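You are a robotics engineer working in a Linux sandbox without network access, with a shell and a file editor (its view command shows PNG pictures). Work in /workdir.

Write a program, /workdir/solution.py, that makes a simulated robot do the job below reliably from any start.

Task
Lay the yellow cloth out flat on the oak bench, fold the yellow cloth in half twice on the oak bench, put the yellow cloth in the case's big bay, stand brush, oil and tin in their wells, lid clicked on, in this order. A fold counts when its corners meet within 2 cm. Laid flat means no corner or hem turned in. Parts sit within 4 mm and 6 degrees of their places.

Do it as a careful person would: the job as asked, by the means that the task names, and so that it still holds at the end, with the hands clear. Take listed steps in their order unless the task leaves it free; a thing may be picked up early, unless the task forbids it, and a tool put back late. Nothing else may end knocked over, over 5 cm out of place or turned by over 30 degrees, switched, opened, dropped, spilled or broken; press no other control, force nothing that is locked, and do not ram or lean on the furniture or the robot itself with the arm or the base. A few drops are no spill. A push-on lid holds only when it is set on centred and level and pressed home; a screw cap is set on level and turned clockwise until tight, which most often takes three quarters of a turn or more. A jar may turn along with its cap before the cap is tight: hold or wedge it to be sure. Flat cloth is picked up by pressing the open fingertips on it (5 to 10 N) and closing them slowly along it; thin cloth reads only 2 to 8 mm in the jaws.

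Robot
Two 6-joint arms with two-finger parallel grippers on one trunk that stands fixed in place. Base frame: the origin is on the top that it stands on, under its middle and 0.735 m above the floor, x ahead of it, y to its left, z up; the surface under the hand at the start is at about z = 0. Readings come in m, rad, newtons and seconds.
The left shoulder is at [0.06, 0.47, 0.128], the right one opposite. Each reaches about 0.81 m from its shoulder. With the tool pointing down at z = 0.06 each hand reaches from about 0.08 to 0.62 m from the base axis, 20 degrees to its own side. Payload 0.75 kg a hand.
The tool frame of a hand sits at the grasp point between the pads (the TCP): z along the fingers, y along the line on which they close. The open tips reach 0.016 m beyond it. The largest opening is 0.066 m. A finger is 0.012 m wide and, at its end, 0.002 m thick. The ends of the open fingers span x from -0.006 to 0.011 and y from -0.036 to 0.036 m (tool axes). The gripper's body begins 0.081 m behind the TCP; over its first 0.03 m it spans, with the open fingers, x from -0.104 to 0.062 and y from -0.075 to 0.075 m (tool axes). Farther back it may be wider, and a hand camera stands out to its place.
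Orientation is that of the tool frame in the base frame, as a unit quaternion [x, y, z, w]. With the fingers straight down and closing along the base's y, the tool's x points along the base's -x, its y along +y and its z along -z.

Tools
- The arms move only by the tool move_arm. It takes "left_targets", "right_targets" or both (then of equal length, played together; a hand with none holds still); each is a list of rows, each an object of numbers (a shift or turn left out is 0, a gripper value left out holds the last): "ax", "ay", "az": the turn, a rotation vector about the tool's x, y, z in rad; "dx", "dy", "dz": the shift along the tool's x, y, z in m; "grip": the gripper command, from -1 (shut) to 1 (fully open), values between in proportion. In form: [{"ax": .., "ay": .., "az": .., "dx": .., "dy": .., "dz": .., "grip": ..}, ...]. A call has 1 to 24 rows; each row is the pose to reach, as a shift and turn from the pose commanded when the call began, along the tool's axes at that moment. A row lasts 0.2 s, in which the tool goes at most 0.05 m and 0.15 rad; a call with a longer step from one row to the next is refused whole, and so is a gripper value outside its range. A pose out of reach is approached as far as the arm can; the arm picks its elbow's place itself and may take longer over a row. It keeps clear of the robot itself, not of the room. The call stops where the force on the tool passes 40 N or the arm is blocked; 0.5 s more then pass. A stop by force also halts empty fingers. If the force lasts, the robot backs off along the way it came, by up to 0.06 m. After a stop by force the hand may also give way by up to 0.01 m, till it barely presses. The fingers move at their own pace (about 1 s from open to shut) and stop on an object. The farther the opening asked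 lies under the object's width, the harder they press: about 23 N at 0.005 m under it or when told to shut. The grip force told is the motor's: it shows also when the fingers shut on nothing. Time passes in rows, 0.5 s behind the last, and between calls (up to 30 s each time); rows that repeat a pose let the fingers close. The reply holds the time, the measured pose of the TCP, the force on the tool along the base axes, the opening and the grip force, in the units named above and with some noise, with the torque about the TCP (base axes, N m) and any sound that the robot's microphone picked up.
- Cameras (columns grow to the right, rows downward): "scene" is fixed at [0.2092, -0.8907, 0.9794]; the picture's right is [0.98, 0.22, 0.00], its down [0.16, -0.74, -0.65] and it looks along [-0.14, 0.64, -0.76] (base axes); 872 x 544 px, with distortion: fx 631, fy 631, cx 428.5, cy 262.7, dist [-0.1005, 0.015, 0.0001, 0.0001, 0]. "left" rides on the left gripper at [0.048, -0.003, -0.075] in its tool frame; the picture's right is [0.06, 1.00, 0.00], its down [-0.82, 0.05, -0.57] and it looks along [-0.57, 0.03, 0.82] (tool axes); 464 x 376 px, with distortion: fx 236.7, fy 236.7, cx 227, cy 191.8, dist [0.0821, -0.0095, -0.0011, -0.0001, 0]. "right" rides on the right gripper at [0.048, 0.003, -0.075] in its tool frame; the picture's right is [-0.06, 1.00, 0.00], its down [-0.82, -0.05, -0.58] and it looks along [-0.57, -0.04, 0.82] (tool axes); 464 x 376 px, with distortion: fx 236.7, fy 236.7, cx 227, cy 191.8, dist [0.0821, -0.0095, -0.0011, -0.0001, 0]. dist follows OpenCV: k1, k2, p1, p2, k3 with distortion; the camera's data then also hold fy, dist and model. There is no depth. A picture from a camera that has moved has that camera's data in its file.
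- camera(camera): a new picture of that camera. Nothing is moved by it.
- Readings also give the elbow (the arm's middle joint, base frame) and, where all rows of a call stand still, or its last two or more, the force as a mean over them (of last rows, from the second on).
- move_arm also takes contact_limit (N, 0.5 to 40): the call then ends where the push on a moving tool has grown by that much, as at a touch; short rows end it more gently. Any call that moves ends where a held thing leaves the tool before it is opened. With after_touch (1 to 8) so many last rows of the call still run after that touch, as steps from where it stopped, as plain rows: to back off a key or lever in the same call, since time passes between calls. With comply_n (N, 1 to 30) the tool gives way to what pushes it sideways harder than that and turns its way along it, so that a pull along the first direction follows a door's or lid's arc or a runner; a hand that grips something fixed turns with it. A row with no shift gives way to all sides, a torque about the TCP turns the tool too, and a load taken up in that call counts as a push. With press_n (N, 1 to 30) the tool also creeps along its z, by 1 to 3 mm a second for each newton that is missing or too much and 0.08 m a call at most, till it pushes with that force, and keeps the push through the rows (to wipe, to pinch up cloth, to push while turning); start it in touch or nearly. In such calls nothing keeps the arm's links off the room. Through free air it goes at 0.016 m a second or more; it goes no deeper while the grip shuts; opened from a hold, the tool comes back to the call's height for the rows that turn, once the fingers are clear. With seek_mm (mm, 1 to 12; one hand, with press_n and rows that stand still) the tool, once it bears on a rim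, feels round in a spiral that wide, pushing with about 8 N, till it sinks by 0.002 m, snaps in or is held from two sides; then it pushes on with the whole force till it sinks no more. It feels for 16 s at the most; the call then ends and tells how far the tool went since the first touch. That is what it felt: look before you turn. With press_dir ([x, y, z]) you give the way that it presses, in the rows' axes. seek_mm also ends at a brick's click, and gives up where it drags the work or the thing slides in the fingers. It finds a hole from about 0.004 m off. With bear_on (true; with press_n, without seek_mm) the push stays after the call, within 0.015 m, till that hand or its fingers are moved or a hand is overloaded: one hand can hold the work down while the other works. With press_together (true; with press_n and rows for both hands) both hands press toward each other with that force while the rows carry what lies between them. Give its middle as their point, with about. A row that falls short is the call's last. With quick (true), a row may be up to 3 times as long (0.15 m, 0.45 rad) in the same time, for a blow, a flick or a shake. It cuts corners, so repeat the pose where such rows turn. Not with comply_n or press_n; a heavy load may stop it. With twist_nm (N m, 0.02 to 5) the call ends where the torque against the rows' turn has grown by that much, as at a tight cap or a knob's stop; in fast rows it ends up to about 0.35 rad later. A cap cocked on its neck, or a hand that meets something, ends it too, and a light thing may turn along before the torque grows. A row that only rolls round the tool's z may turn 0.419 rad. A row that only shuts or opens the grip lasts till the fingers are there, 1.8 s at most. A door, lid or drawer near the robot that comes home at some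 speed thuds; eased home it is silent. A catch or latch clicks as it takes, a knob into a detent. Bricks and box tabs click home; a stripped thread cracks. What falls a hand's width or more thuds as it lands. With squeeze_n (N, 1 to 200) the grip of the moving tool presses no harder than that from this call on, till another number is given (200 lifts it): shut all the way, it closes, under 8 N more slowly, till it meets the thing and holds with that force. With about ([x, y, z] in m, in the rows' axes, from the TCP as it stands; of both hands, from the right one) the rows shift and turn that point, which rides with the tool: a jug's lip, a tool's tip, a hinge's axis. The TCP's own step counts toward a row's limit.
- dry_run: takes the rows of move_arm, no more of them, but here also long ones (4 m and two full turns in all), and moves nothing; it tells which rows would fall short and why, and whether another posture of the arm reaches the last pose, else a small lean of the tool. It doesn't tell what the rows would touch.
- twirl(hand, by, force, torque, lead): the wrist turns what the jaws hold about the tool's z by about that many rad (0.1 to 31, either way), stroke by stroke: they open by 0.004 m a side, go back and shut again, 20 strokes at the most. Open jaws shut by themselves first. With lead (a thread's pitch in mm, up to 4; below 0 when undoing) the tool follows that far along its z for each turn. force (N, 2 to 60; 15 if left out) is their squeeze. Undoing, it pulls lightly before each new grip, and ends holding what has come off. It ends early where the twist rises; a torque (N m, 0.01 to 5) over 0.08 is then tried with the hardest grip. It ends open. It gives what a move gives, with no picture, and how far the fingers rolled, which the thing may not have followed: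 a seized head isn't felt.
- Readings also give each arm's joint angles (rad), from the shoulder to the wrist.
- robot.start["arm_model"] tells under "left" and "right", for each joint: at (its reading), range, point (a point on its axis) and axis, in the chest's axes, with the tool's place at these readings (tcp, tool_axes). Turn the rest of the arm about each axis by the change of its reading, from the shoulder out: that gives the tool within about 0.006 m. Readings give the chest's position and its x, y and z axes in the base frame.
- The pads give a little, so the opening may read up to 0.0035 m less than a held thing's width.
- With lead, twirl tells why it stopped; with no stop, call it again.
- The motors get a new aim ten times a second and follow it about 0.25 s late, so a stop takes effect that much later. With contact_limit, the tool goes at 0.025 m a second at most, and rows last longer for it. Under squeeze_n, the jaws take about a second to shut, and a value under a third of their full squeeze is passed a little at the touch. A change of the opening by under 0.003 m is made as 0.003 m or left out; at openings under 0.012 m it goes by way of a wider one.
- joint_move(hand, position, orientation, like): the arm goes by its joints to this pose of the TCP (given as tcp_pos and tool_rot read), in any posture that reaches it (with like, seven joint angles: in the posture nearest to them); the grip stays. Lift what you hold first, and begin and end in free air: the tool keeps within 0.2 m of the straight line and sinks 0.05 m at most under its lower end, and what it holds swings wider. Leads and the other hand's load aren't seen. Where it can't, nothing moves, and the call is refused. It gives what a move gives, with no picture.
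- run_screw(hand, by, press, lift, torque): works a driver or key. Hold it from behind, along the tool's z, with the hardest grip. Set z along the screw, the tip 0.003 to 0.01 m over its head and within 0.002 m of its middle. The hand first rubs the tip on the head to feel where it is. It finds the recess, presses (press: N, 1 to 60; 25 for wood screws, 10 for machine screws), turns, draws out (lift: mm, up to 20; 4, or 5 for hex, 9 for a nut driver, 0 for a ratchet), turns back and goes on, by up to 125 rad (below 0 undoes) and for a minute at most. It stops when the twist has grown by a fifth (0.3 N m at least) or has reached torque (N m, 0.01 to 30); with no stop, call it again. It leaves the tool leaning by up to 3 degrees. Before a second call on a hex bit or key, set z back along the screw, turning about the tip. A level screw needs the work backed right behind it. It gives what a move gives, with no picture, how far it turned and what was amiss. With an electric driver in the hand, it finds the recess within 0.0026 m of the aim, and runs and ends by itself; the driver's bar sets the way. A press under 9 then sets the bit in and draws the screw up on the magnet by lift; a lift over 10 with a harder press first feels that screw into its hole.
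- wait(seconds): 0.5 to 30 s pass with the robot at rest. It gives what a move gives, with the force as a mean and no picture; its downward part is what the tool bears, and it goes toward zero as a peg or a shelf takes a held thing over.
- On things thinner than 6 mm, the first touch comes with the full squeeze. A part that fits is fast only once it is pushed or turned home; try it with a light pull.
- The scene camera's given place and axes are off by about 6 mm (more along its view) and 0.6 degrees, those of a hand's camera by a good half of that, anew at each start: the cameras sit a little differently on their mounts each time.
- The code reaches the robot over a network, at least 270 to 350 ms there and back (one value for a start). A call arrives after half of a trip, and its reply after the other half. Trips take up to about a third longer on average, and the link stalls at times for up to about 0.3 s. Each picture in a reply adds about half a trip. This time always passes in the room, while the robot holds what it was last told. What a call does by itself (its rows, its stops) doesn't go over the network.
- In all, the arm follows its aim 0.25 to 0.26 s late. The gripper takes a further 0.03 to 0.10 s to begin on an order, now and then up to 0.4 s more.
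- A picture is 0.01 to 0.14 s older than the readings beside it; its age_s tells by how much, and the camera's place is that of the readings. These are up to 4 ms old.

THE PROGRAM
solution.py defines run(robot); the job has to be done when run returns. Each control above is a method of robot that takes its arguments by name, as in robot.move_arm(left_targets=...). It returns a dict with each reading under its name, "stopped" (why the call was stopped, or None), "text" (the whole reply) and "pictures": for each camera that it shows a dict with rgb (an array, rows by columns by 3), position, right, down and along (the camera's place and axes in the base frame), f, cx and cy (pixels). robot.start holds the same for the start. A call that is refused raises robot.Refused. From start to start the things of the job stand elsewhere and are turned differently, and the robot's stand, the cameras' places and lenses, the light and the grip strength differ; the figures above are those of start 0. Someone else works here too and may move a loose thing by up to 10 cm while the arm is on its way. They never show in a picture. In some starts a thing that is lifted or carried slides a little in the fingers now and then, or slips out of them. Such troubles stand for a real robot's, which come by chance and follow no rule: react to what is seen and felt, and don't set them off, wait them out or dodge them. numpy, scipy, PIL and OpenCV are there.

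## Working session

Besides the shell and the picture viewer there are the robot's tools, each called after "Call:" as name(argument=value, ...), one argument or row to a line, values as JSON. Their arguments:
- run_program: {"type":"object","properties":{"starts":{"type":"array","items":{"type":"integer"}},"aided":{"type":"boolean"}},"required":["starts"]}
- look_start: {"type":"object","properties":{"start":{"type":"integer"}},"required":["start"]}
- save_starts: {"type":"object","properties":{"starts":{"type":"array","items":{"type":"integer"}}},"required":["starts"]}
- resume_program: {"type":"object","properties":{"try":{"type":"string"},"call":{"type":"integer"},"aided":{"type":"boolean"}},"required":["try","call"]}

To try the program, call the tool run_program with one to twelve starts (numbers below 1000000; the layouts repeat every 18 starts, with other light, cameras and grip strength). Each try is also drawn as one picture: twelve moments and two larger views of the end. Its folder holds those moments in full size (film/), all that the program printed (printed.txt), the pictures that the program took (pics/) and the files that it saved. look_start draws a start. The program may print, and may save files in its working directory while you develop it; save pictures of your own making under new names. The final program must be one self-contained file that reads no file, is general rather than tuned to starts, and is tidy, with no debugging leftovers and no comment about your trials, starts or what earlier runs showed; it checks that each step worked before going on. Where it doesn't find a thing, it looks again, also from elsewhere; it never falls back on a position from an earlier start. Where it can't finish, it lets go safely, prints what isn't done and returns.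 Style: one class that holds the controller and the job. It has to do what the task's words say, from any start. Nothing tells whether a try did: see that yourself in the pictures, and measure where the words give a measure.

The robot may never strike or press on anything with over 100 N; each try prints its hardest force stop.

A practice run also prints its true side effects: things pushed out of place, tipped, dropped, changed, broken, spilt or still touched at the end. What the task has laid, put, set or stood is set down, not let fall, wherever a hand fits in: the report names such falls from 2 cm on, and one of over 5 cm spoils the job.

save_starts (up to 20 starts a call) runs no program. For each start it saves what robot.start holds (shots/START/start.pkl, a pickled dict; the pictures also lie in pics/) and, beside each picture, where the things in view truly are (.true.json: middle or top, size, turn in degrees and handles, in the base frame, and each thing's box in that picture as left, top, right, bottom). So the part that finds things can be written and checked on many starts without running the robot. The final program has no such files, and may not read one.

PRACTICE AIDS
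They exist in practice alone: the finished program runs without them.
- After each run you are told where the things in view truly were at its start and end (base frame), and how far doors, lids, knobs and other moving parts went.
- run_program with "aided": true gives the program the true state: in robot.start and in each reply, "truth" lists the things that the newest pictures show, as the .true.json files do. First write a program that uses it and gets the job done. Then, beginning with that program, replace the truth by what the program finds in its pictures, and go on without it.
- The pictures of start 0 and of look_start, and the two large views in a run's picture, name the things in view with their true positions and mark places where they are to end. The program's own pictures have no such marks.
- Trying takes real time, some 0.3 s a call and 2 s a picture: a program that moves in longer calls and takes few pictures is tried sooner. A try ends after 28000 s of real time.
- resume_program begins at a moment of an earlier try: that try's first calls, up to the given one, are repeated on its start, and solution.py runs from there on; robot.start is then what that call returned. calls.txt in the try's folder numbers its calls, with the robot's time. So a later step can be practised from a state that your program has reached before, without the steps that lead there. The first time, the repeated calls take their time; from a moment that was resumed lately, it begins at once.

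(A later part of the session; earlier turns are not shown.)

```bash
cd /workdir/dev; cat parts/00_head.py
```

```text
"""Lay out and fold the cloth, then pack cloth, brush, oil and tin into the care case.

The joint readings are off by some degrees, so the program first calibrates both arms and all
cameras on the case. From then on every pose is the true pose of the middle between the fingertips.
"""
from itertools import combinations, product
from types import SimpleNamespace

import cv2
import numpy as np
from scipy.ndimage import gaussian_filter1d, map_coordinates, minimum_filter1d
from scipy.optimize import least_squares
from scipy.spatial.transform import Rotation

HANDS = ("left", "right")
UP = np.array([0.0, 0.0, 1.0])

# The robot.
TIP = np.array([0.003, 0.0, 0.016])  # middle between the fingertips, tool frame
OPEN = 0.066
FINGERS_DOWN = np.diag([-1.0, 1.0, -1.0])
VIEW_ANGLE = 0.38  # between the fingers' direction and the camera's best line of sight
ELBOW_LIMIT = 0.555  # the bench stands in a corner: an elbow's y stays under this
# Balls (x, y, z, radius; from the fingertips, tool axes) that enclose a gripper.
GRIPPER = np.array([[0, 0, -0.014, 0.018], [0.047, 0, -0.098, 0.018], [-0.085, 0, -0.125, 0.034], [-0.04, 0, -0.135, 0.025],
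                    [0, 0, -0.16, 0.04], [0, 0, -0.215, 0.045]]
                   + [[0, side * y, z, radius] for side in (1, -1) for y, z, radius in
                      ((0.022, -0.04, 0.026), (0.03, -0.075, 0.027), (0.052, -0.108, 0.028), (0.018, -0.112, 0.033))])
MAST_RADIUS = 0.05  # the trunk's mast stands on the origin
SHOULDERS = {"left": np.array([0.06, 0.47]), "right": np.array([0.06, -0.47])}
# Spread of an arm's errors: joint offsets, base shift, turn and shift of the camera on its mount.
ARM_SPREAD = np.r_[np.radians([2, 1, 1, 3, 2, 2]), [0.005] * 3, [0.007] * 3, [0.004] * 3]
SCENE_SPREAD = np.r_[[0.012] * 3, [0.008] * 3]

# The bench.
BACK_WALL = 0.61
BENCH_MIDDLE, BENCH_HALF = np.array([0.19, 0.03]), np.array([0.35, 0.57])  # of the part where things may stand
# Where (x, y, yaw) the left hand looks for the things from; the right one's places are mirrored.
LOOKOUTS = ((0.25, 0.25, -1.6), (0.25, 0.2, 1.6), (0.3, 0.35, 0.8), (0.25, 0.1, 0.8), (0.35, 0.4, -2.8), (0.15, 0.25, -2.8),
            (0.25, 0.2, -2.0), (0.3, 0.35, 0.4), (0.35, 0.15, -0.8))
STORE_SPOTS = [np.array(spot) for spot in product(np.arange(0.28, 0.49, 0.025), (0.4, 0.45, 0.5))]
RELAY_SPOTS = ((0.22, -0.02), (0.3, 0.0), (0.2, 0.06), (0.3, 0.05))  # which both hands reach

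# The case in its own frame: x points from the wells to the big bay.
CASE_HALF = (0.158, 0.114)
CASE_WALL, CASE_RIM, CASE_FLOOR, CASE_BLOCK = 0.004, 0.031, 0.004, 0.020
BAY_MIDDLE, BAY_HALF = np.array([0.047, 0.0, CASE_FLOOR]), np.array([0.107, 0.11])
WELLS = {"brush": (-0.1115, -0.068, 0.022), "oil": (-0.1115, -0.005, 0.016), "tin": (-0.1115, 0.065, 0.027)}

# The things: radius, height, and the height and width at which the fingertips take them. They are known by their level rims:
# height, radius, the arc that shows (rad, to both sides of the camera) and the tone inside. `base` shows when they are held.
THINGS = {"tin": SimpleNamespace(radius=0.026, height=0.025, hold=0.017, width=0.052,
                                 rims=((0.025, 0.0244, 0.1, 1.45, "wax"), (0.025, 0.0244, 1.7, 3.05, "wax")),
                                 base=((0.0, 0.026, 0.05, 0.9, "bright"),)),
          "lid": SimpleNamespace(radius=0.0285, height=0.012, hold=0.004, width=0.057,
                                 rims=((0.012, 0.0281, 0.1, 1.45, "blue"), (0.012, 0.0281, 1.7, 3.05, "blue")),
                                 base=((0.012, 0.0281, 0.05, 1.0, "blue"),)),
          "oil": SimpleNamespace(radius=0.015, height=0.080, hold=0.035, width=0.030,
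                                 rims=((0.08, 0.009, 1.3, 3.05, "grey"), (0.05, 0.0147, 1.2, 1.9, "amber")),
                                 base=((0.0, 0.015, 0.05, 0.9, "yellow"),)),
          "brush": SimpleNamespace(radius=0.021, height=0.064, hold=0.04, width=0.027,
                                   rims=((0.0157, 0.021, 0.05, 0.6, "wood"), (0.0157, 0.021, 0.6, 1.1, "wood"),
                                         (0.0, 0.0208, 0.05, 1.0, "bristle")),
                                   base=((0.0157, 0.021, 0.05, 0.9, "bright"),))}
LID_SEAT = 0.016  # of the lid's lower rim over the tin's foot, once it has clicked

# The cloth.
LAYER, PRESSED_LAYER = 0.002, 0.00115  # its thickness
ATTEMPTS, ROUNDS = 4, 14  # at the whole cloth job, and at spreading in each of them
CLOTH_SPOT = np.array([0.29, 0.04])  # the middle of the bench, where both hands reach
PACKET_SPOT = np.array([0.285, -0.005])  # where it lies folded in front of the bay
MAP_RANGE = ((-0.1, 0.63), (-0.42, 0.48))  # of the bench, mapped at 1 mm
# Hand positions (x, z) that lay hanging cloth down toward the robot and away from it; the hem is dragged straight first.
LAY_NEAR = ((0.55, 0.335), (0.52, 0.3), (0.39, 0.25), (0.31, 0.19), (0.225, 0.09), (0.18, 0.03), (0.165, 0.012))
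LAY_FAR = ((0.11, 0.335), (0.125, 0.3), (0.25, 0.252), (0.32, 0.19), (0.405, 0.09), (0.45, 0.025), (0.475, 0.011))
CORNER_SPOTS = (-0.008, 0.006, 0.02)  # where a released corner is pressed flat, outward of the pinch
# Where one hand pins the cloth, and the way of the fingertip that strokes a corner flat: along one hem, and in from it.
HEM_STROKE = ((-0.23, 0.03), (-0.062, 0.022), (-0.03, 0.02), (-0.008, 0.007), (0.012, -0.003))
CROSS_STROKE = ((-0.125, 0.125), (-0.055, 0.055), (-0.03, 0.03), (-0.008, 0.008), (0.005, -0.005))
SMOOTH_ROLL = 0.035  # jaws that smooth the cloth lean by this much, so that the pinning finger bears harder
PINS = ((0.2, 0.0), (0.45, 0.0), (0.45, 1.3), (0.45, -1.3), (0.7, 1.3), (0.7, -1.3))  # leans and yaws of the pinning hand
# The first fold: where the hands turn back, how far apart they are, and how far behind the corners beneath they end.
TURNING_POINT, FOLD_SPAN, FIRST_INSET = np.array([0.145, 0.045]), 0.278, 0.023
# Hand positions (x from the turning point, z, share of the turn to look) that lay the lower half down.
LOWER_HALF = ((0.37, 0.34, 0.0), (0.32, 0.3, 0.0), (0.25, 0.27, 0.0), (0.18, 0.25, 0.3), (0.09, 0.205, 0.7),
              (0.0, 0.15, 1.0), (0.035, 0.14, 1.0))
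# The second fold: how far the carried corners are from their goal, how high, the share of the jaws' turn, their lean and splay.
SECOND_INSET = (0.031, 0.022)
FOLD_ARC = ((0.139, 0.12, 0.5, 0.2, 0.55), (0.139, 0.12, 0.6, -0.45, 0.55), (0.094, 0.11, 0.9, -0.35, 0.4),
            (0.062, 0.09, 1.0, -0.15, 0.15), (0.034, 0.062, 1.0, 0.0, 0.0), (0.006, 0.036, 1.0, 0.0, 0.0),
            (0.0, 0.017, 1.0, 0.0, 0.0))
# How the jaws let go of turned-over corners: outward of the pinch, height and opening.
UNROLL = ((0.002, 0.02, 0.012), (0.006, 0.026, 0.03), (0.008, 0.032, 0.05), (0.008, 0.032, 0.05), (0.0, 0.05, 0.05), (0.0, 0.08, 0.044))


class Unfinished(Exception):
    """A step could not be done."""


def turn(vector):
    """Rotation matrix of a rotation vector."""
    return cv2.Rodrigues(np.asarray(vector, float))[0]


def turn_of(matrix):
    """Rotation vector of a rotation matrix."""
    return Rotation.from_matrix(matrix).as_rotvec()


def about_y(angle):
    c, s = np.cos(angle), np.sin(angle)
    return np.array([[c, 0, s], [0, 1, 0], [-s, 0, c]])


def about_z(angle):
    c, s = np.cos(angle), np.sin(angle)
    return np.array([[c, -s, 0], [s, c, 0], [0, 0, 1]])


def unit(vector):
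    vector = np.asarray(vector, float)
    return vector / (np.linalg.norm(vector, axis=-1, keepdims=True) + 1e-12)


def norm(vector):
    return np.linalg.norm(vector, axis=-1)


def heading(vector):
    return float(np.arctan2(vector[1], vector[0]))


def along(angle):
    return np.array([np.cos(angle), np.sin(angle)])


def wrap(angle):
    return (angle + np.pi) % (2 * np.pi) - np.pi


def at(xy, z):
    return np.array([xy[0], xy[1], z], float)


def hand_down(yaw, lean=(0.0, 0.0)):
    """Fingers down and closing across `yaw`, which the camera faces; `lean` tips them that way (rad)."""
    return turn([lean[1], -lean[0], 0.0]) @ about_z(yaw) @ FINGERS_DOWN


def hand_viewing(tip, target, yaw):
    """A hand at `tip` whose camera has `target` in the clear part of its picture, short of the fingers."""
    way = np.asarray(target) - tip
    aside = VIEW_ANGLE - np.arctan2(0.048, norm(way) + 0.091)
    return hand_down(yaw, unit(way[:2]) * np.arctan2(norm(way[:2]), -way[2])) @ about_y(aside)


def project(view, points):
    """Pixels at which a view shows points of the base frame."""
    local = (np.asarray(points, float) - view.pos) @ view.rot
    depth = np.maximum(local[..., 2], 1e-3)
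    x, y = local[..., 0] / depth, local[..., 1] / depth
    r2 = np.minimum(x * x + y * y, 3.0)
    k1, k2, p1, p2, k3 = view.dist
    radial = 1 + r2 * (k1 + r2 * (k2 + r2 * k3))
    u = x * radial + 2 * p1 * x * y + p2 * (r2 + 2 * x * x)
    v = y * radial + 2 * p2 * x * y + p1 * (r2 + 2 * y * y)
    return np.stack([view.lens[0, 0] * u + view.lens[0, 2], view.lens[1, 1] * v + view.lens[1, 2]], -1)


def on_plane(view, pixels, z):
    """Points at height z that a view shows at these pixels."""
    flat = cv2.undistortPoints(np.asarray(pixels, float).reshape(-1, 1, 2), view.lens, view.dist).reshape(-1, 2)
    rays = np.c_[flat, np.ones(len(flat))] @ view.rot.T
    return view.pos + rays * ((z - view.pos[2]) / np.minimum(rays[:, 2], -1e-3))[:, None]


def sample(image, pixels, outside=0.0):
    return map_coordinates(image, [pixels[..., 1], pixels[..., 0]], order=1, cval=outside, output=np.float32)


def in_picture(view, pixels, margin=3):
    height, width = view.rgb.shape[:2]
    return ((pixels > margin) & (pixels < [width - 1 - margin, height - 1 - margin])).all(-1)


def grid(x_range, y_range, step, z):
    """Points of a level plane as an array [ix, iy, 3]."""
    x, y = np.meshgrid(np.arange(*x_range, step), np.arange(*y_range, step), indexing="ij")
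    return np.stack([x, y, np.full_like(x, z)], -1)


def around(point, reach, step):
    """Level points in a square round a point."""
    span = (-reach, reach + step / 2)
    return point + grid(span, span, step, 0.0).reshape(-1, 3)


def ramp(values, zero, one):
    return np.clip((values - zero) / (one - zero), 0, 1)


def disc(radius):
    return cv2.getStructuringElement(cv2.MORPH_ELLIPSE, (2 * radius + 1, 2 * radius + 1))


def edge_line(start, end, outward, count):
    """Points along a straight edge, its direction there, and the way to its outer side."""
    points = np.linspace(start, end, count)
    return np.stack([points, np.tile(unit(np.subtract(end, start)), (count, 1)), np.tile(outward, (count, 1))])


def edge_ring(middle, radius, count):
    """The same for a level circle."""
    angles = np.linspace(0, 2 * np.pi, count, endpoint=False)
    outward = np.c_[np.cos(angles), np.sin(angles), np.zeros(count)]
    return np.stack([middle + radius * outward, np.cross(UP, outward), outward])


def find_edges(view, edges, image, reach, least, gate=None):
    """Where `image` rises most toward the outer side of each model edge point, within `reach` pixels.

    Returns which points were found, their pixels and the edge normals in the picture.
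    """
    points, tangents, outward = edges
    pixels = project(view, points)
    ways = unit(project(view, points + 1e-3 * tangents) - pixels)
    normals = np.c_[-ways[:, 1], ways[:, 0]]
    normals *= np.sign(((project(view, points + 1e-3 * outward) - pixels) * normals).sum(1))[:, None]
    steps = np.arange(-reach, reach + 0.1, 0.5)
    across = normals[:, None]
    spots = pixels[:, None] + across * steps[:, None]
    rise = (sample(image, spots + across) - sample(image, spots - across)) * in_picture(view, spots)
    if gate is not None:
        rise *= gate(spots, across)
    rows, best = np.arange(len(points)), rise.argmax(1)
    inner = np.clip(best, 1, len(steps) - 2)
    before, peak, after = (rise[rows, inner + k] for k in (-1, 0, 1))
    shift = steps[inner] + 0.5 * np.clip(0.5 * (before - after) / np.minimum(before - 2 * peak + after, -1e-6), -1, 1)
    found = (best == inner) & (peak > least) & (before > 0) & (after > 0) & ((points - view.pos) @ view.rot[:, 2] > 0.02)
    return found, pixels + normals * shift[:, None], normals


def balls(tip, rotation):
    return tip + GRIPPER[:, :3] @ rotation.T


def hands_gap(one, another):
    """Clear distance between two grippers at these poses."""
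    return (norm(balls(*one)[:, None] - balls(*another)) - GRIPPER[:, 3] - GRIPPER[:, 3:]).min()


def room_gap(tip, rotation):
    """Clear distance of a gripper from the mast, the shoulders and the wall behind the bench."""
    middles = balls(tip, rotation)
    body = tip + rotation @ [-0.021, 0.0, -0.11]
    local = (np.array([at(shoulder, min(body[2], 0.19)) for shoulder in SHOULDERS.values()]) - body) @ rotation
    return min((np.minimum(norm(middles[:, :2]) - MAST_RADIUS, BACK_WALL - middles[:, 0]) - GRIPPER[:, 3]).min(),
               norm(np.maximum(np.abs(local) - [0.083, 0.075, 0.015], 0.0)).min() - 0.062)


def finger_points(tip, rotation, opening):
    """Points on the outer sides of the fingers."""
    outline = np.array([[x, side * (opening / 2 + y), z] for side in (1, -1) for x in (-0.006, 0.006)
                        for y, z in ((0.002, 0.0), (0.014, -0.011), (0.026, -0.021), (0.036, -0.03), (0.045, -0.038))])
    return tip + outline @ rotation.T


def other(hand):
    return HANDS[hand == "left"]


def map_points(cells):
    """Base-frame x, y of (row, column) cells of the bench's map."""
    return np.asarray(cells) * 0.001 + [MAP_RANGE[0][0], MAP_RANGE[1][0]]


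def resample(outline, step=0.001):
    """A closed outline with evenly spaced points."""
    closed = np.vstack([outline, outline[:1]])
    run = np.r_[0, np.cumsum(norm(np.diff(closed, axis=0)))]
    even = np.arange(0, run[-1], step)
    return np.c_[np.interp(even, run, closed[:, 0]), np.interp(even, run, closed[:, 1])]


def tip_angles(outline, reach):
    """Inner angle at each point of an anticlockwise outline, between the points `reach` steps before and after."""
    ahead, behind = np.roll(outline, -reach, 0) - outline, np.roll(outline, reach, 0) - outline
    return np.arctan2(cross(ahead, behind), (ahead * behind).sum(1)) % (2 * np.pi)


def cloth_tip(point, inward, layers=1, pointed=True, score=0.0, opening=0.042):
    """A place on the cloth's outline to pinch at, with the outer finger coming down `outside` beyond it."""
    return SimpleNamespace(point=point, inward=inward, layers=layers, pointed=pointed, score=score,
                           opening=opening, outside=0.01)


def cross(a, b):
    return a[..., 0] * b[..., 1] - a[..., 1] * b[..., 0]
```

```bash
cd /workdir/dev; cat parts/10_motion.py
```

```text
class Job:
    """The controller and the job."""

    def __init__(self, robot):
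        self.robot = robot
        self.reading = robot.start
        self.arms = {hand: self.describe_arm(hand) for hand in HANDS}
        self.errors = {"left": np.zeros(15), "right": np.zeros(15), "scene": np.zeros(6)}
        self.sightings = []
        self.wood = {}
        self.case = None
        self.cloth = None
        self.feet = {}
        self.packed = []
        self.heap = None
        self.retry = self.last_attempt = False
        self.heard = ""
        self.missed = []
        self.chance = np.random.default_rng(0)
        self.last_round = SimpleNamespace(points=[], edge=False, area=0.0)
        self.floor = dict.fromkeys(HANDS, 0.0)

    # ------------------------------------------------------------------ kinematics

    def describe_arm(self, hand):
        """Link sizes, joint ranges, camera mount and command state of one arm."""
        model = self.robot.start["arm_model"][hand]
        points = np.array(model["point"])
        sense = np.sign(model["axis"][0][2])
        upper = points[3] - points[1]
        crank = np.arcsin(upper[:2] @ along(sense * model["at"][0]) / norm(upper)) - model["at"][1]
        zero = np.array([0, crank, -crank, 0, 0, 0])
        position, rotation = self.read_tool(hand)
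        picture = self.robot.start["pictures"][hand]
        camera_axes = np.column_stack([picture["right"], picture["down"], picture["along"]])
        return SimpleNamespace(
            shoulder=points[1] + self.robot.start["chest position"],
            links=(norm(upper), norm(points[5] - points[3]), norm(model["tcp"] - points[5])),
            signs=np.array([sense, 1, 1, sense, 1, sense]),
            zero=zero,
            limits=np.array(model["range"])[[0, 1, 3, 4, 5, 6]] + zero[:, None],
            mount=(rotation.T @ (picture["position"] - position), turn(turn_of(rotation.T @ camera_axes))),
            command=(position, rotation),
            drift=np.zeros(6),
            goal=None,
        )

    def read_tool(self, hand):
        rotation = Rotation.from_quat(self.reading[f"{hand}_tool_rot"]).as_matrix()
        return np.array(self.reading[f"{hand}_tcp_pos"]), rotation

    def forward(self, hand, angles):
        """TCP pose at these joint angles."""
        arm = self.arms[hand]
        waist = about_z(angles[0])
        upper, fore = waist @ about_y(angles[1]), waist @ about_y(angles[1] + angles[2])
        tool = fore @ about_z(angles[3]) @ about_y(angles[4]) @ about_z(angles[5])
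        return arm.shoulder + np.column_stack([upper[:, 2], fore[:, 2], tool[:, 2]]) @ arm.links, tool

    def inverse(self, hand, position, rotation):
        """Joint angles for a TCP pose, elbow up and wrist unflipped."""
        arm = self.arms[hand]
        upper, fore, tool = arm.links
        wrist = position - tool * rotation[:, 2] - arm.shoulder
        waist = heading(wrist)
        elbow = np.arccos(np.clip((wrist @ wrist - upper**2 - fore**2) / (2 * upper * fore), -1, 1))
        lift = np.arctan2(norm(wrist[:2]), wrist[2]) - np.arctan2(fore * np.sin(elbow), upper + fore * np.cos(elbow))
        rest = (about_z(waist) @ about_y(lift + elbow)).T @ rotation
        return np.array([waist, lift, elbow, np.arctan2(rest[1, 2], rest[0, 2]),
                         np.arccos(np.clip(rest[2, 2], -1, 1)), np.arctan2(rest[2, 1], -rest[2, 0])])

    def true_tool(self, hand, angles, errors):
        position, rotation = self.forward(hand, angles + errors[:6])
        return position + errors[6:9], rotation

    def pose(self, hand):
        """True pose of the fingertips."""
        position, rotation = self.true_tool(hand, self.inverse(hand, *self.read_tool(hand)), self.errors[hand])
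        return position + rotation @ TIP, rotation

    def angles_for(self, hand, tip, rotation):
        """Joint readings at which the fingertips truly have this pose."""
        errors = self.errors[hand]
        return self.inverse(hand, tip - rotation @ TIP - errors[6:9], rotation) - errors[:6]

    def slack(self, hand, tip, rotation):
        """How far (rad) this pose keeps the joints from their ends, the arm from a stretch, the elbow from the room."""
        arm = self.arms[hand]
        angles = self.angles_for(hand, tip, rotation)
        elbow = arm.shoulder[1] + arm.links[0] * np.sin(angles[0]) * np.sin(angles[1])
        return min((angles - arm.limits[:, 0]).min(), (arm.limits[:, 1] - angles).min(),
                   angles[2] - 0.3, angles[4] - 0.2, 1.7 - abs(angles[3]), (ELBOW_LIMIT - elbow) / arm.links[0] + 0.05)

    def reachable(self, hand, tip, rotation, margin=0.1):
        """This rotation, leant to or from the shoulder as far as the arm needs it to hold the fingertips there."""
        axis = np.cross(unit(at(np.asarray(tip)[:2] - SHOULDERS[hand], 0.0)), UP)
        best = (-np.inf, rotation)
        for lean, side in product(np.arange(0, 1.0, 0.05), (1, -1)):
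            leant = turn(side * lean * axis) @ rotation
            best = max(best, (self.slack(hand, tip, leant), leant), key=lambda entry: entry[0])
            if best[0] > margin:
                break
        return best[1]

    def upright(self, hand, tip, yaw, lean=(0.0, 0.0)):
        """Fingers as nearly down as the arm can hold them there."""
        return self.reachable(hand, tip, hand_down(yaw, lean))

    def opening(self, hand):
        return self.reading[f"{hand}_opening"]

    # ------------------------------------------------------------------ motion

    def call(self, control, **arguments):
        reply = getattr(self.robot, control)(**arguments)
        if "left_tcp_pos" in reply:
            self.reading = reply
            self.heard += reply["text"].partition("heard:")[2]
        return reply

    def between(self, hand, start, end, count):
        """`count` poses on the straight way from one pose to another; big turns follow the joints."""
        first, last = self.angles_for(hand, *start), self.angles_for(hand, *end)
        change = turn_of(start[1].T @ end[1])
        poses = []
        for share in np.arange(1, count + 1) / count:
            if abs(last[5] - first[5]) > 2.0 or norm(change) > 2.0:
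                rotation = self.true_tool(hand, first + share * (last - first), self.errors[hand])[1]
            else:
                rotation = start[1] @ turn(share * change)
            poses.append((start[0] + share * (end[0] - start[0]), rotation))
        return poses

    def rows_needed(self, hand, start, end, step):
        rotations = [start[1]] + [rotation for _, rotation in self.between(hand, start, end, 6)]
        sweep = 6 * max(norm(turn_of(a.T @ b)) for a, b in zip(rotations, rotations[1:]))
        return max(1, int(np.ceil(max(norm(end[0] - start[0]) / step, sweep / 0.125))))

    def command_for(self, hand, angles, before):
        """Pose to command so that the soft joints, coming from `before`, end at `angles`."""
        arm = self.arms[hand]
        arm.drift = np.clip(arm.drift + (angles - before) / 0.004, -1, 1)
        out = np.sin(angles[1])
        sag = np.array([0, 0.013 + 0.014 * out, 0.007, 0, 0, 0])
        friction = np.array([0.002, 0.011 + 0.007 * out, 0.005, 0.001, 0.002, 0.002])
        return self.forward(hand, angles - sag + friction * arm.drift)

    def move(self, ways, step=0.04, free=True, **options):
        """Take the hands together through waypoints: {hand: [(tip, rotation[, opening]), ...]}.

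        `free` says that nothing holds the hands back (or along which axes): what they end off by is fed into the next move.
        Returns why the move stopped early, or None.
        """
        poses = {hand: [self.pose(hand)] for hand in ways}
        openings = {hand: [] for hand in ways}
        for points in zip(*ways.values()):
            ends = {hand: (np.asarray(point[0], float), point[1]) for hand, point in zip(ways, points)}
            count = max(self.rows_needed(hand, poses[hand][-1], ends[hand], step) for hand in ways)
            for hand, point in zip(ways, points):
                poses[hand] += self.between(hand, poses[hand][-1], ends[hand], count)
                openings[hand] += [point[2] if len(point) > 2 else None] * count
        commands = {}
        for hand in ways:
            angles = [self.angles_for(hand, *pose) for pose in poses[hand]]
            commands[hand] = [(*self.command_for(hand, now, before), opening)
                              for before, now, opening in zip(angles, angles[1:], openings[hand])]
            self.arms[hand].goal = poses[hand][-1]
        stopped = self.send(commands, **options)
        if not stopped:
            for hand in ways:
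                arm = self.arms[hand]
                off = (self.pose(hand)[0] - arm.goal[0]) * free
                if norm(off) < 0.03:
                    arm.command = (arm.command[0] + 0.7 * off, arm.command[1])
        return stopped

    def send(self, commands, **options):
        """Play commanded TCP poses {hand: [(position, rotation, opening), ...]} as rows of move_arm."""
        rows = {hand: [] for hand in commands}
        last = {hand: self.arms[hand].command for hand in commands}
        for targets in zip(*commands.values()):
            changes = {hand: (target[0] - last[hand][0], turn_of(last[hand][1].T @ target[1]))
                       for hand, target in zip(commands, targets)}
            count = max(int(max(norm(shift) / 0.048, norm(spin) / 0.145)) + 1 for shift, spin in changes.values())
            for hand, target in zip(commands, targets):
                shift, spin = changes[hand]
                rows[hand] += [(last[hand][0] + shift * k / count, last[hand][1] @ turn(spin * k / count), target[2])
                               for k in range(1, count + 1)]
                last[hand] = target[:2]
        total = len(next(iter(rows.values())))
        size = int(np.ceil(total / np.ceil(total / 22)))
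        for first in range(0, total, size):
            part = {hand: rows[hand][first:first + size] for hand in rows}
            reply = self.call("move_arm", **options,
                              **{f"{hand}_targets": [self.row(hand, *row) for row in part[hand]] for hand in part})
            for hand in part:
                self.track_command(hand, part[hand], reply)
            if reply["stopped"] or "hand out of reach" in reply["text"]:
                return reply["stopped"] or "out of reach"
        return None

    def row(self, hand, position, rotation, opening):
        origin, axes = self.arms[hand].command
        values = np.r_[axes.T @ (position - origin), turn_of(axes.T @ rotation)]
        row = dict(zip(("dx", "dy", "dz", "ax", "ay", "az"), values.tolist()))
        if opening is not None:
            row["grip"] = float(np.clip(2 * opening / OPEN - 1, -1, 1))
        return row

    def track_command(self, hand, rows, reply):
        """Keep track of the commanded pose, which the readings do not tell."""
        arm = self.arms[hand]
        if f"{hand} hand out of reach" in reply["text"]:
            arm.command = self.read_tool(hand)
        elif reply["stopped"]:
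            position, rotation = self.read_tool(hand)
            corners = [arm.command] + [row[:2] for row in rows]
            passed = [(a[0] + share * (b[0] - a[0]), a[1] @ turn(share * turn_of(a[1].T @ b[1])))
                      for a, b in zip(corners, corners[1:]) for share in np.linspace(0, 1, 9)]
            nearest = min(passed, key=lambda pose: norm(pose[0] - position) + 0.1 * norm(turn_of(pose[1].T @ rotation)))
            arm.command = nearest if norm(nearest[0] - position) < 0.02 else (position, rotation)
        else:
            arm.command = rows[-1][:2]

    def go(self, hand, *points, **options):
        """One hand through waypoints."""
        return self.move({hand: list(points)}, **options)

    def route(self, hand, start, end, height):
        """Waypoints from one pose to another: up to `height`, round the shoulder, and down."""
        shoulder = SHOULDERS[hand]
        ways = [tip[:2] - shoulder for tip, _ in (start, end)]
        first, last = (np.array([norm(way), heading(way), max(tip[2], height)]) for way, (tip, _) in zip(ways, (start, end)))
        count = max(1, int(np.ceil(max(norm(ways[1] - ways[0]) / 0.12, abs(last[1] - first[1]) / 0.35))))
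        points = []
        for (radius, angle, z), (_, turned) in zip(np.linspace(first, last, count + 1),
                                                   [start] + self.between(hand, start, end, count)):
            point = at(shoulder + radius * along(angle), z)
            points.append((point, self.reachable(hand, point, turned, 0.05)))
        return points[int(start[0][2] > height - 0.005):len(points) - int(end[0][2] > height - 0.005)] + [end]

    def clearance(self, points, spare=None):
        """Least distance of points from the case, the heap of cloth and the things on the bench, but for `spare`.

        A fourth column makes the points balls of that radius.
        """
        points, radii = points[:, :3], points[:, 3:].sum(1)
        gaps = [np.maximum(norm(points[:, :2] - foot[:2]) - THINGS[name].radius, points[:, 2] - foot[2] - THINGS[name].height) - radii
                for name, foot in self.feet.items() if name != spare and (name, spare) != ("tin", "lid")]
        if self.case is not None:
            local = np.abs((points - at(self.case, 0.0)) @ about_z(self.case[2]))
            outside = (local[:, :2] - CASE_HALF).max(1)
            gaps.append(np.minimum(np.maximum(np.abs(outside + CASE_WALL / 2) - CASE_WALL / 2, points[:, 2] - CASE_RIM),
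                                   np.maximum(outside, points[:, 2] - CASE_FLOOR)) - radii)
        if self.heap is not None:
            cells = (points[:, :2] - map_points((0, 0))) * 1000
            gaps.append(np.maximum(np.maximum(sample(self.heap, cells[:, ::-1], 1.0), points[:, 2] - 0.035) - radii, 0.002))
        return min((gap.min() for gap in gaps), default=1.0)

    def things_gap(self, tip, rotation, opening, spare=None):
        """The clearance of a gripper."""
        return min(self.clearance(np.c_[balls(tip, rotation), GRIPPER[:, 3]][1:], spare),
                   self.clearance(finger_points(tip, rotation, opening), spare))

    def way_gap(self, hand, points):
        """Least clearance of a hand, once under way, along these waypoints."""
        there = self.pose(other(hand))
        poses = [self.pose(hand)]
        for point in points:
            poses += self.between(hand, poses[-1], point, 3)
        return min(min(hands_gap(pose, there) - 0.01, room_gap(*pose), self.things_gap(*pose, OPEN),
                       self.slack(hand, *pose) + 0.01) for pose in poses[1:])

    def travel(self, hand, tip, rotation, opening=None, height=0.14, **options):
        """One hand to a pose, over whatever stands on the bench and round the other hand."""
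        start, end = self.pose(hand), (np.asarray(tip, float), rotation)
        way = self.route(hand, start, end, height)
        gap = self.way_gap(hand, way)
        wanted = min(0.012, self.way_gap(hand, [start]), hands_gap(end, self.pose(other(hand))) - 0.01,
                     room_gap(*end), self.things_gap(*end, OPEN)) - 0.003
        for reach, rise, angle in product((0.07, 0.14), (0.02, 0.1), np.arange(8) * np.pi / 4):
            if gap >= wanted:
                break
            shift = at(reach * along(angle), rise)
            leave, arrive = (start[0] + shift, start[1]), (end[0] + shift, end[1])
            for detour in ([leave] + self.route(hand, leave, end, height), self.route(hand, start, arrive, height) + [end]):
                gap, way = max((gap, way), (self.way_gap(hand, detour), detour), key=lambda entry: entry[0])
        if gap < wanted:
            self.note("tight way", hand, round(gap, 3), start[0], end[0], np.min([[hands_gap(p, self.pose(other(hand))), room_gap(*p), self.things_gap(*p, OPEN), self.slack(hand, *p)] for p in way], axis=0), self.angles_for(hand, *start), self.angles_for(hand, *end))
        return self.go(hand, *[(*point, opening) for point in way], **options)

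    def settle(self, *hands, within=0.001, tries=3):
        """Trim the hands onto their goals."""
        for _ in range(tries):
            off = [hand for hand in hands if norm(self.pose(hand)[0] - self.arms[hand].goal[0]) > within]
            if not off:
                return
            self.move({hand: [self.arms[hand].goal] for hand in off})

    def descend(self, hand, depth, step=0.002, push=3.5, trimmed=0.0):
        """Lower a hand from its goal in small steps until it bears with this force, or lags as if it did.

        For the first `trimmed` metres it is steered sideways too.
        """
        tip, rotation = self.arms[hand].goal
        forces, lags = [], []
        for drop in np.arange(step, depth + step / 2, step):
            stopped = self.go(hand, (tip - drop * UP, rotation), free=np.array([1, 1, 0]) * (drop < trimmed))
            forces.append(self.reading[f"{hand}_force"][2])
            lags.append(self.pose(hand)[0][2] - tip[2] + drop)
            friction = np.clip(np.median(forces[:3]), 4.5, 12.0)
            if stopped or forces[-1] > friction + push or lags[-1] > min(lags) + 0.0008 * push:
                break
        self.note("descend", hand, np.round(forces, 0), np.round(np.array(lags) * 1000, 1)[-4:], self.pose(hand)[0])

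    def set_jaws(self, hands, openings, **options):
        """Run the jaws through these openings while the hands keep their commanded poses."""
        return self.send({hand: [(*self.arms[hand].command, opening) for opening in openings] for hand in hands},
                         **options)

    def sync(self, hand):
        """Make the commanded pose known by a joint move to where the hand is."""
        arm = self.arms[hand]
        position, rotation = self.read_tool(hand)
        joints = np.insert((self.inverse(hand, position, rotation) - arm.zero) * arm.signs, 2, 0.0)
        try:
            self.call("joint_move", hand=hand, position=position.tolist(),
                      orientation=Rotation.from_matrix(rotation).as_quat().tolist(), like=joints.tolist())
        except self.robot.Refused:
            pass
        arm.command = (position, rotation)
        arm.goal = self.pose(hand)
```

```bash
cd /workdir/dev; cat parts/30_cloth_see.py parts/90_work.py
```

```text
    # ------------------------------------------------------------------ seeing the cloth

    def map_cloth(self, views, z=0.003):
        """The cloth's outline from above, as these views show it, or None."""
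        points = grid(*MAP_RANGE, 0.001, z)
        total, weights, close = (np.zeros(points.shape[:2], np.float32) for _ in range(3))
        for view in views:
            pixels = project(view, points)
            rays = view.pos - points
            steep = rays[..., 2] / norm(rays)
            seen = in_picture(view, pixels) & (sample(view.robot, pixels) < 0.5) & (rays @ view.rot[:, 2] < 0)
            weight = seen * steep**8 / rays[..., 2] ** 3
            total += weight * sample(view.yellowness - view.redness, pixels)
            weights += weight
            if view.camera in HANDS:
                close = np.maximum(close, seen * steep)
        yellow = total / (weights + 1e-9)
        count, labels = cv2.connectedComponents(cv2.morphologyEx((yellow > 0.34).astype(np.uint8), cv2.MORPH_OPEN, disc(1)))
        strong = np.bincount(labels[yellow > 0.55], minlength=count)
        strong[0] = 0
        if strong.max() < 3000:
            return None
        parts = np.isin(labels, np.flatnonzero((strong > 150) & (strong > 0.4 * np.bincount(labels.ravel()))))
        joined = cv2.morphologyEx((parts | (labels == strong.argmax())).astype(np.uint8), cv2.MORPH_CLOSE, disc(3))
        border = max(cv2.findContours(joined, cv2.RETR_EXTERNAL, cv2.CHAIN_APPROX_NONE)[0], key=cv2.contourArea)
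        mask = cv2.fillPoly(np.zeros_like(joined), [border], 1)
        outline = resample(gaussian_filter1d(map_points(border[:, 0, ::-1]), 1.2, axis=0, mode="wrap"))
        area = cross(outline, np.roll(outline, -1, 0)).sum() / 2
        rim = cv2.morphologyEx(mask, cv2.MORPH_GRADIENT, disc(8))
        return SimpleNamespace(outline=outline if area > 0 else outline[::-1], area=abs(area), mask=mask, views=views,
                               middle=map_points(np.argwhere(mask).mean(0)), unseen=rim & (close < 0.8))

    def look_down(self, hand, spot, height):
        """A view of a spot from above it; the other hand makes room."""
        tip = at(spot, height)
        toward = heading(spot - SHOULDERS[hand])
        choices = [(tip - at(back * along(toward), 0.0), toward + shift) for back in np.arange(0.0, 0.25, 0.03)
                   for shift in (0.0, 0.8, -0.8)]
        poses = [(point, hand_viewing(point, at(spot, 0.0), yaw)) for point, yaw in choices]
        pose = next((pose for pose in poses if self.slack(hand, *pose) > 0.05 and room_gap(*pose) > 0.01), None)
        if pose is None:
            return None
        self.make_room(other(hand), pose)
        self.travel(hand, *pose, OPEN)
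        return self.look(hand)

    def make_room(self, hand, pose):
        """Park this hand if it is near a pose that the other one is to take."""
        if hands_gap(self.pose(hand), pose) < 0.12 or norm(self.pose(hand)[0][:2] - pose[0][:2]) < 0.3:
            self.park(hand)

    def survey_cloth(self, spot=None, folds=0):
        """Map the cloth, looking down on it until all of its outline is seen; says whether it lies folded so often.

        At the last attempt, folds that are only roughly right will do.
        """
        views, z = [self.look("scene")], 0.003 + LAYER * folds
        cloth = self.map_cloth(views, z)
        spots = [cloth.middle] if spot is None and cloth else [] if spot is None else [spot]
        spots += [CLOTH_SPOT + [0.0, y] for y in (0.0, 0.2, -0.2)]
        for _ in range(6):
            hand = "left" if spots[0][1] > -0.03 else "right"
            view = self.look_down(hand, spots.pop(0), 0.27)
            views += [view] if view else []
            cloth = self.map_cloth(views, z)
            if cloth:
                count, _, stats, middles = cv2.connectedComponentsWithStats(cloth.unseen)
                if count == 1 or stats[1:, 4].max() < 150:
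                    break
                spots = [map_points(middles[1 + stats[1:, 4].argmax(), ::-1])]
            elif not spots:
                break
        if cloth is None:
            raise Unfinished("the cloth was not found")
        cloth.box = self.fit_box(cloth)
        cloth.folds = self.count_folds(cloth, cloth.box)
        self.state_log(cloth, cloth.box, cloth.folds, folds)
        self.cloth = cloth
        roughly = folds > 0 and cloth.box is not None and 0.075 < cloth.area * 2**folds < 0.135
        return cloth.folds == folds or (roughly and self.last_attempt)

    def cloth_tips(self, cloth):
        """Tips of the outline: place, way inward, and how much each looks like a true corner."""
        outline = cloth.outline
        fine, middle, coarse = (tip_angles(outline, reach) for reach in (7, 15, 30))
        blend = fine + middle + 0.5 * coarse
        tips = []
        for k in np.flatnonzero((blend == minimum_filter1d(blend, 41, mode="wrap")) & (middle < 2.6)):
            ahead, behind = (unit(outline[(k + step) % len(outline)] - outline[k]) for step in (28, -28))
            inward = heading(ahead) + coarse[k] / 2
            score = -2.0 * max(0, fine[k] - 1.8) - 1.5 * max(0, middle[k] - 1.75) - max(0, abs(coarse[k] - 1.55) - 0.25)
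            tips.append(cloth_tip(outline[k], wrap(inward), pointed=middle[k] < 2.1, score=score))
        return tips

    def fit_box(self, cloth):
        """The outline as a four-sided figure: its corners, and how far the outline strays from it."""
        outline = cloth.outline
        corners = cv2.boxPoints(cv2.minAreaRect((outline * 1000).astype(np.float32))).astype(float) / 1000
        if cross(corners[1] - corners[0], corners[2] - corners[1]) < 0:
            corners = corners[::-1]
        marks = [int(norm(outline - corner).argmin()) for corner in corners]
        lines, bulge = [], 0.0
        for start, end in zip(marks, np.roll(marks, -1)):
            side = np.roll(outline, -start, 0)[:(end - start) % len(outline)]
            if len(side) < 40:
                return None
            line = cv2.fitLine(side[12:-12].astype(np.float32), cv2.DIST_L1, 0, 1e-4, 1e-4).ravel().astype(float)
            lines.append((line[2:], line[:2]))
            bulge = max(bulge, np.abs(cross(line[:2], side[12:-12] - line[2:])).max())
        corners = np.array([p + d * cross(q - p, e) / (cross(d, e) + 1e-9)
                            for (p, d), (q, e) in zip(lines, lines[-1:] + lines[:-1])])
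        return SimpleNamespace(corners=corners, tips=outline[marks], bulge=bulge,
                               sides=norm(np.roll(corners, -1, 0) - corners),
                               blunt=np.array([norm(outline - corner).min() for corner in corners]),
                               points=minimum_filter1d(tip_angles(outline, 10), 13, mode="wrap")[marks])

    def count_folds(self, cloth, box):
        """How often the cloth lies folded, going by its outline; None unless it is flat or neatly folded."""
        if box is None:
            return None
        short, long = sorted((box.sides[::2], box.sides[1::2]), key=sum)
        if short.min() > 0.29 and cloth.area > 0.089 and box.bulge < 0.012:
            return 0 if (box.blunt < np.where(box.points < 2.05, 0.028, 0.016)).all() else None
        if long.min() > 0.29 and 0.135 < short.min() and short.max() < 0.175 and box.bulge < 0.014:
            return 1
        if box.sides.min() > 0.13 and box.sides.max() < 0.185 and box.bulge < 0.02:
            return 2
        return None


    # ------------------------------------------------------------------ the job

    def clear_hands(self):
        """Set down whatever the hands still hold, and take them out of the way."""
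        for hand in HANDS:
            tip, rotation = self.pose(hand)
            if self.reading[f"{hand}_grip_force"] > 5 and self.opening(hand) > 0.0005:
                self.go(hand, (at(tip, min(tip[2], 0.07)), rotation), step=0.01, contact_limit=15)
                self.descend(hand, 0.07)
                self.let_go(hand)
        self.park(*HANDS)

    def work(self):
        to_do = ["cloth", "brush", "oil", "tin", "lid"]
        try:
            self.cal()
            self.find(*THINGS)
            self.clear_bench()
            self.ck('cleared')
            self.pack_cloth()
            to_do.remove("cloth")
            self.ck('cloth')
            for name in to_do[:]:
                self.pack(name)
                to_do.remove(name)
        except (Unfinished, self.robot.Refused) as trouble:
            print(f"Stopped: {trouble}. Not packed: {', '.join(to_do)}.")
        self.clear_hands()


def run(robot):
    Job(robot).work()
```

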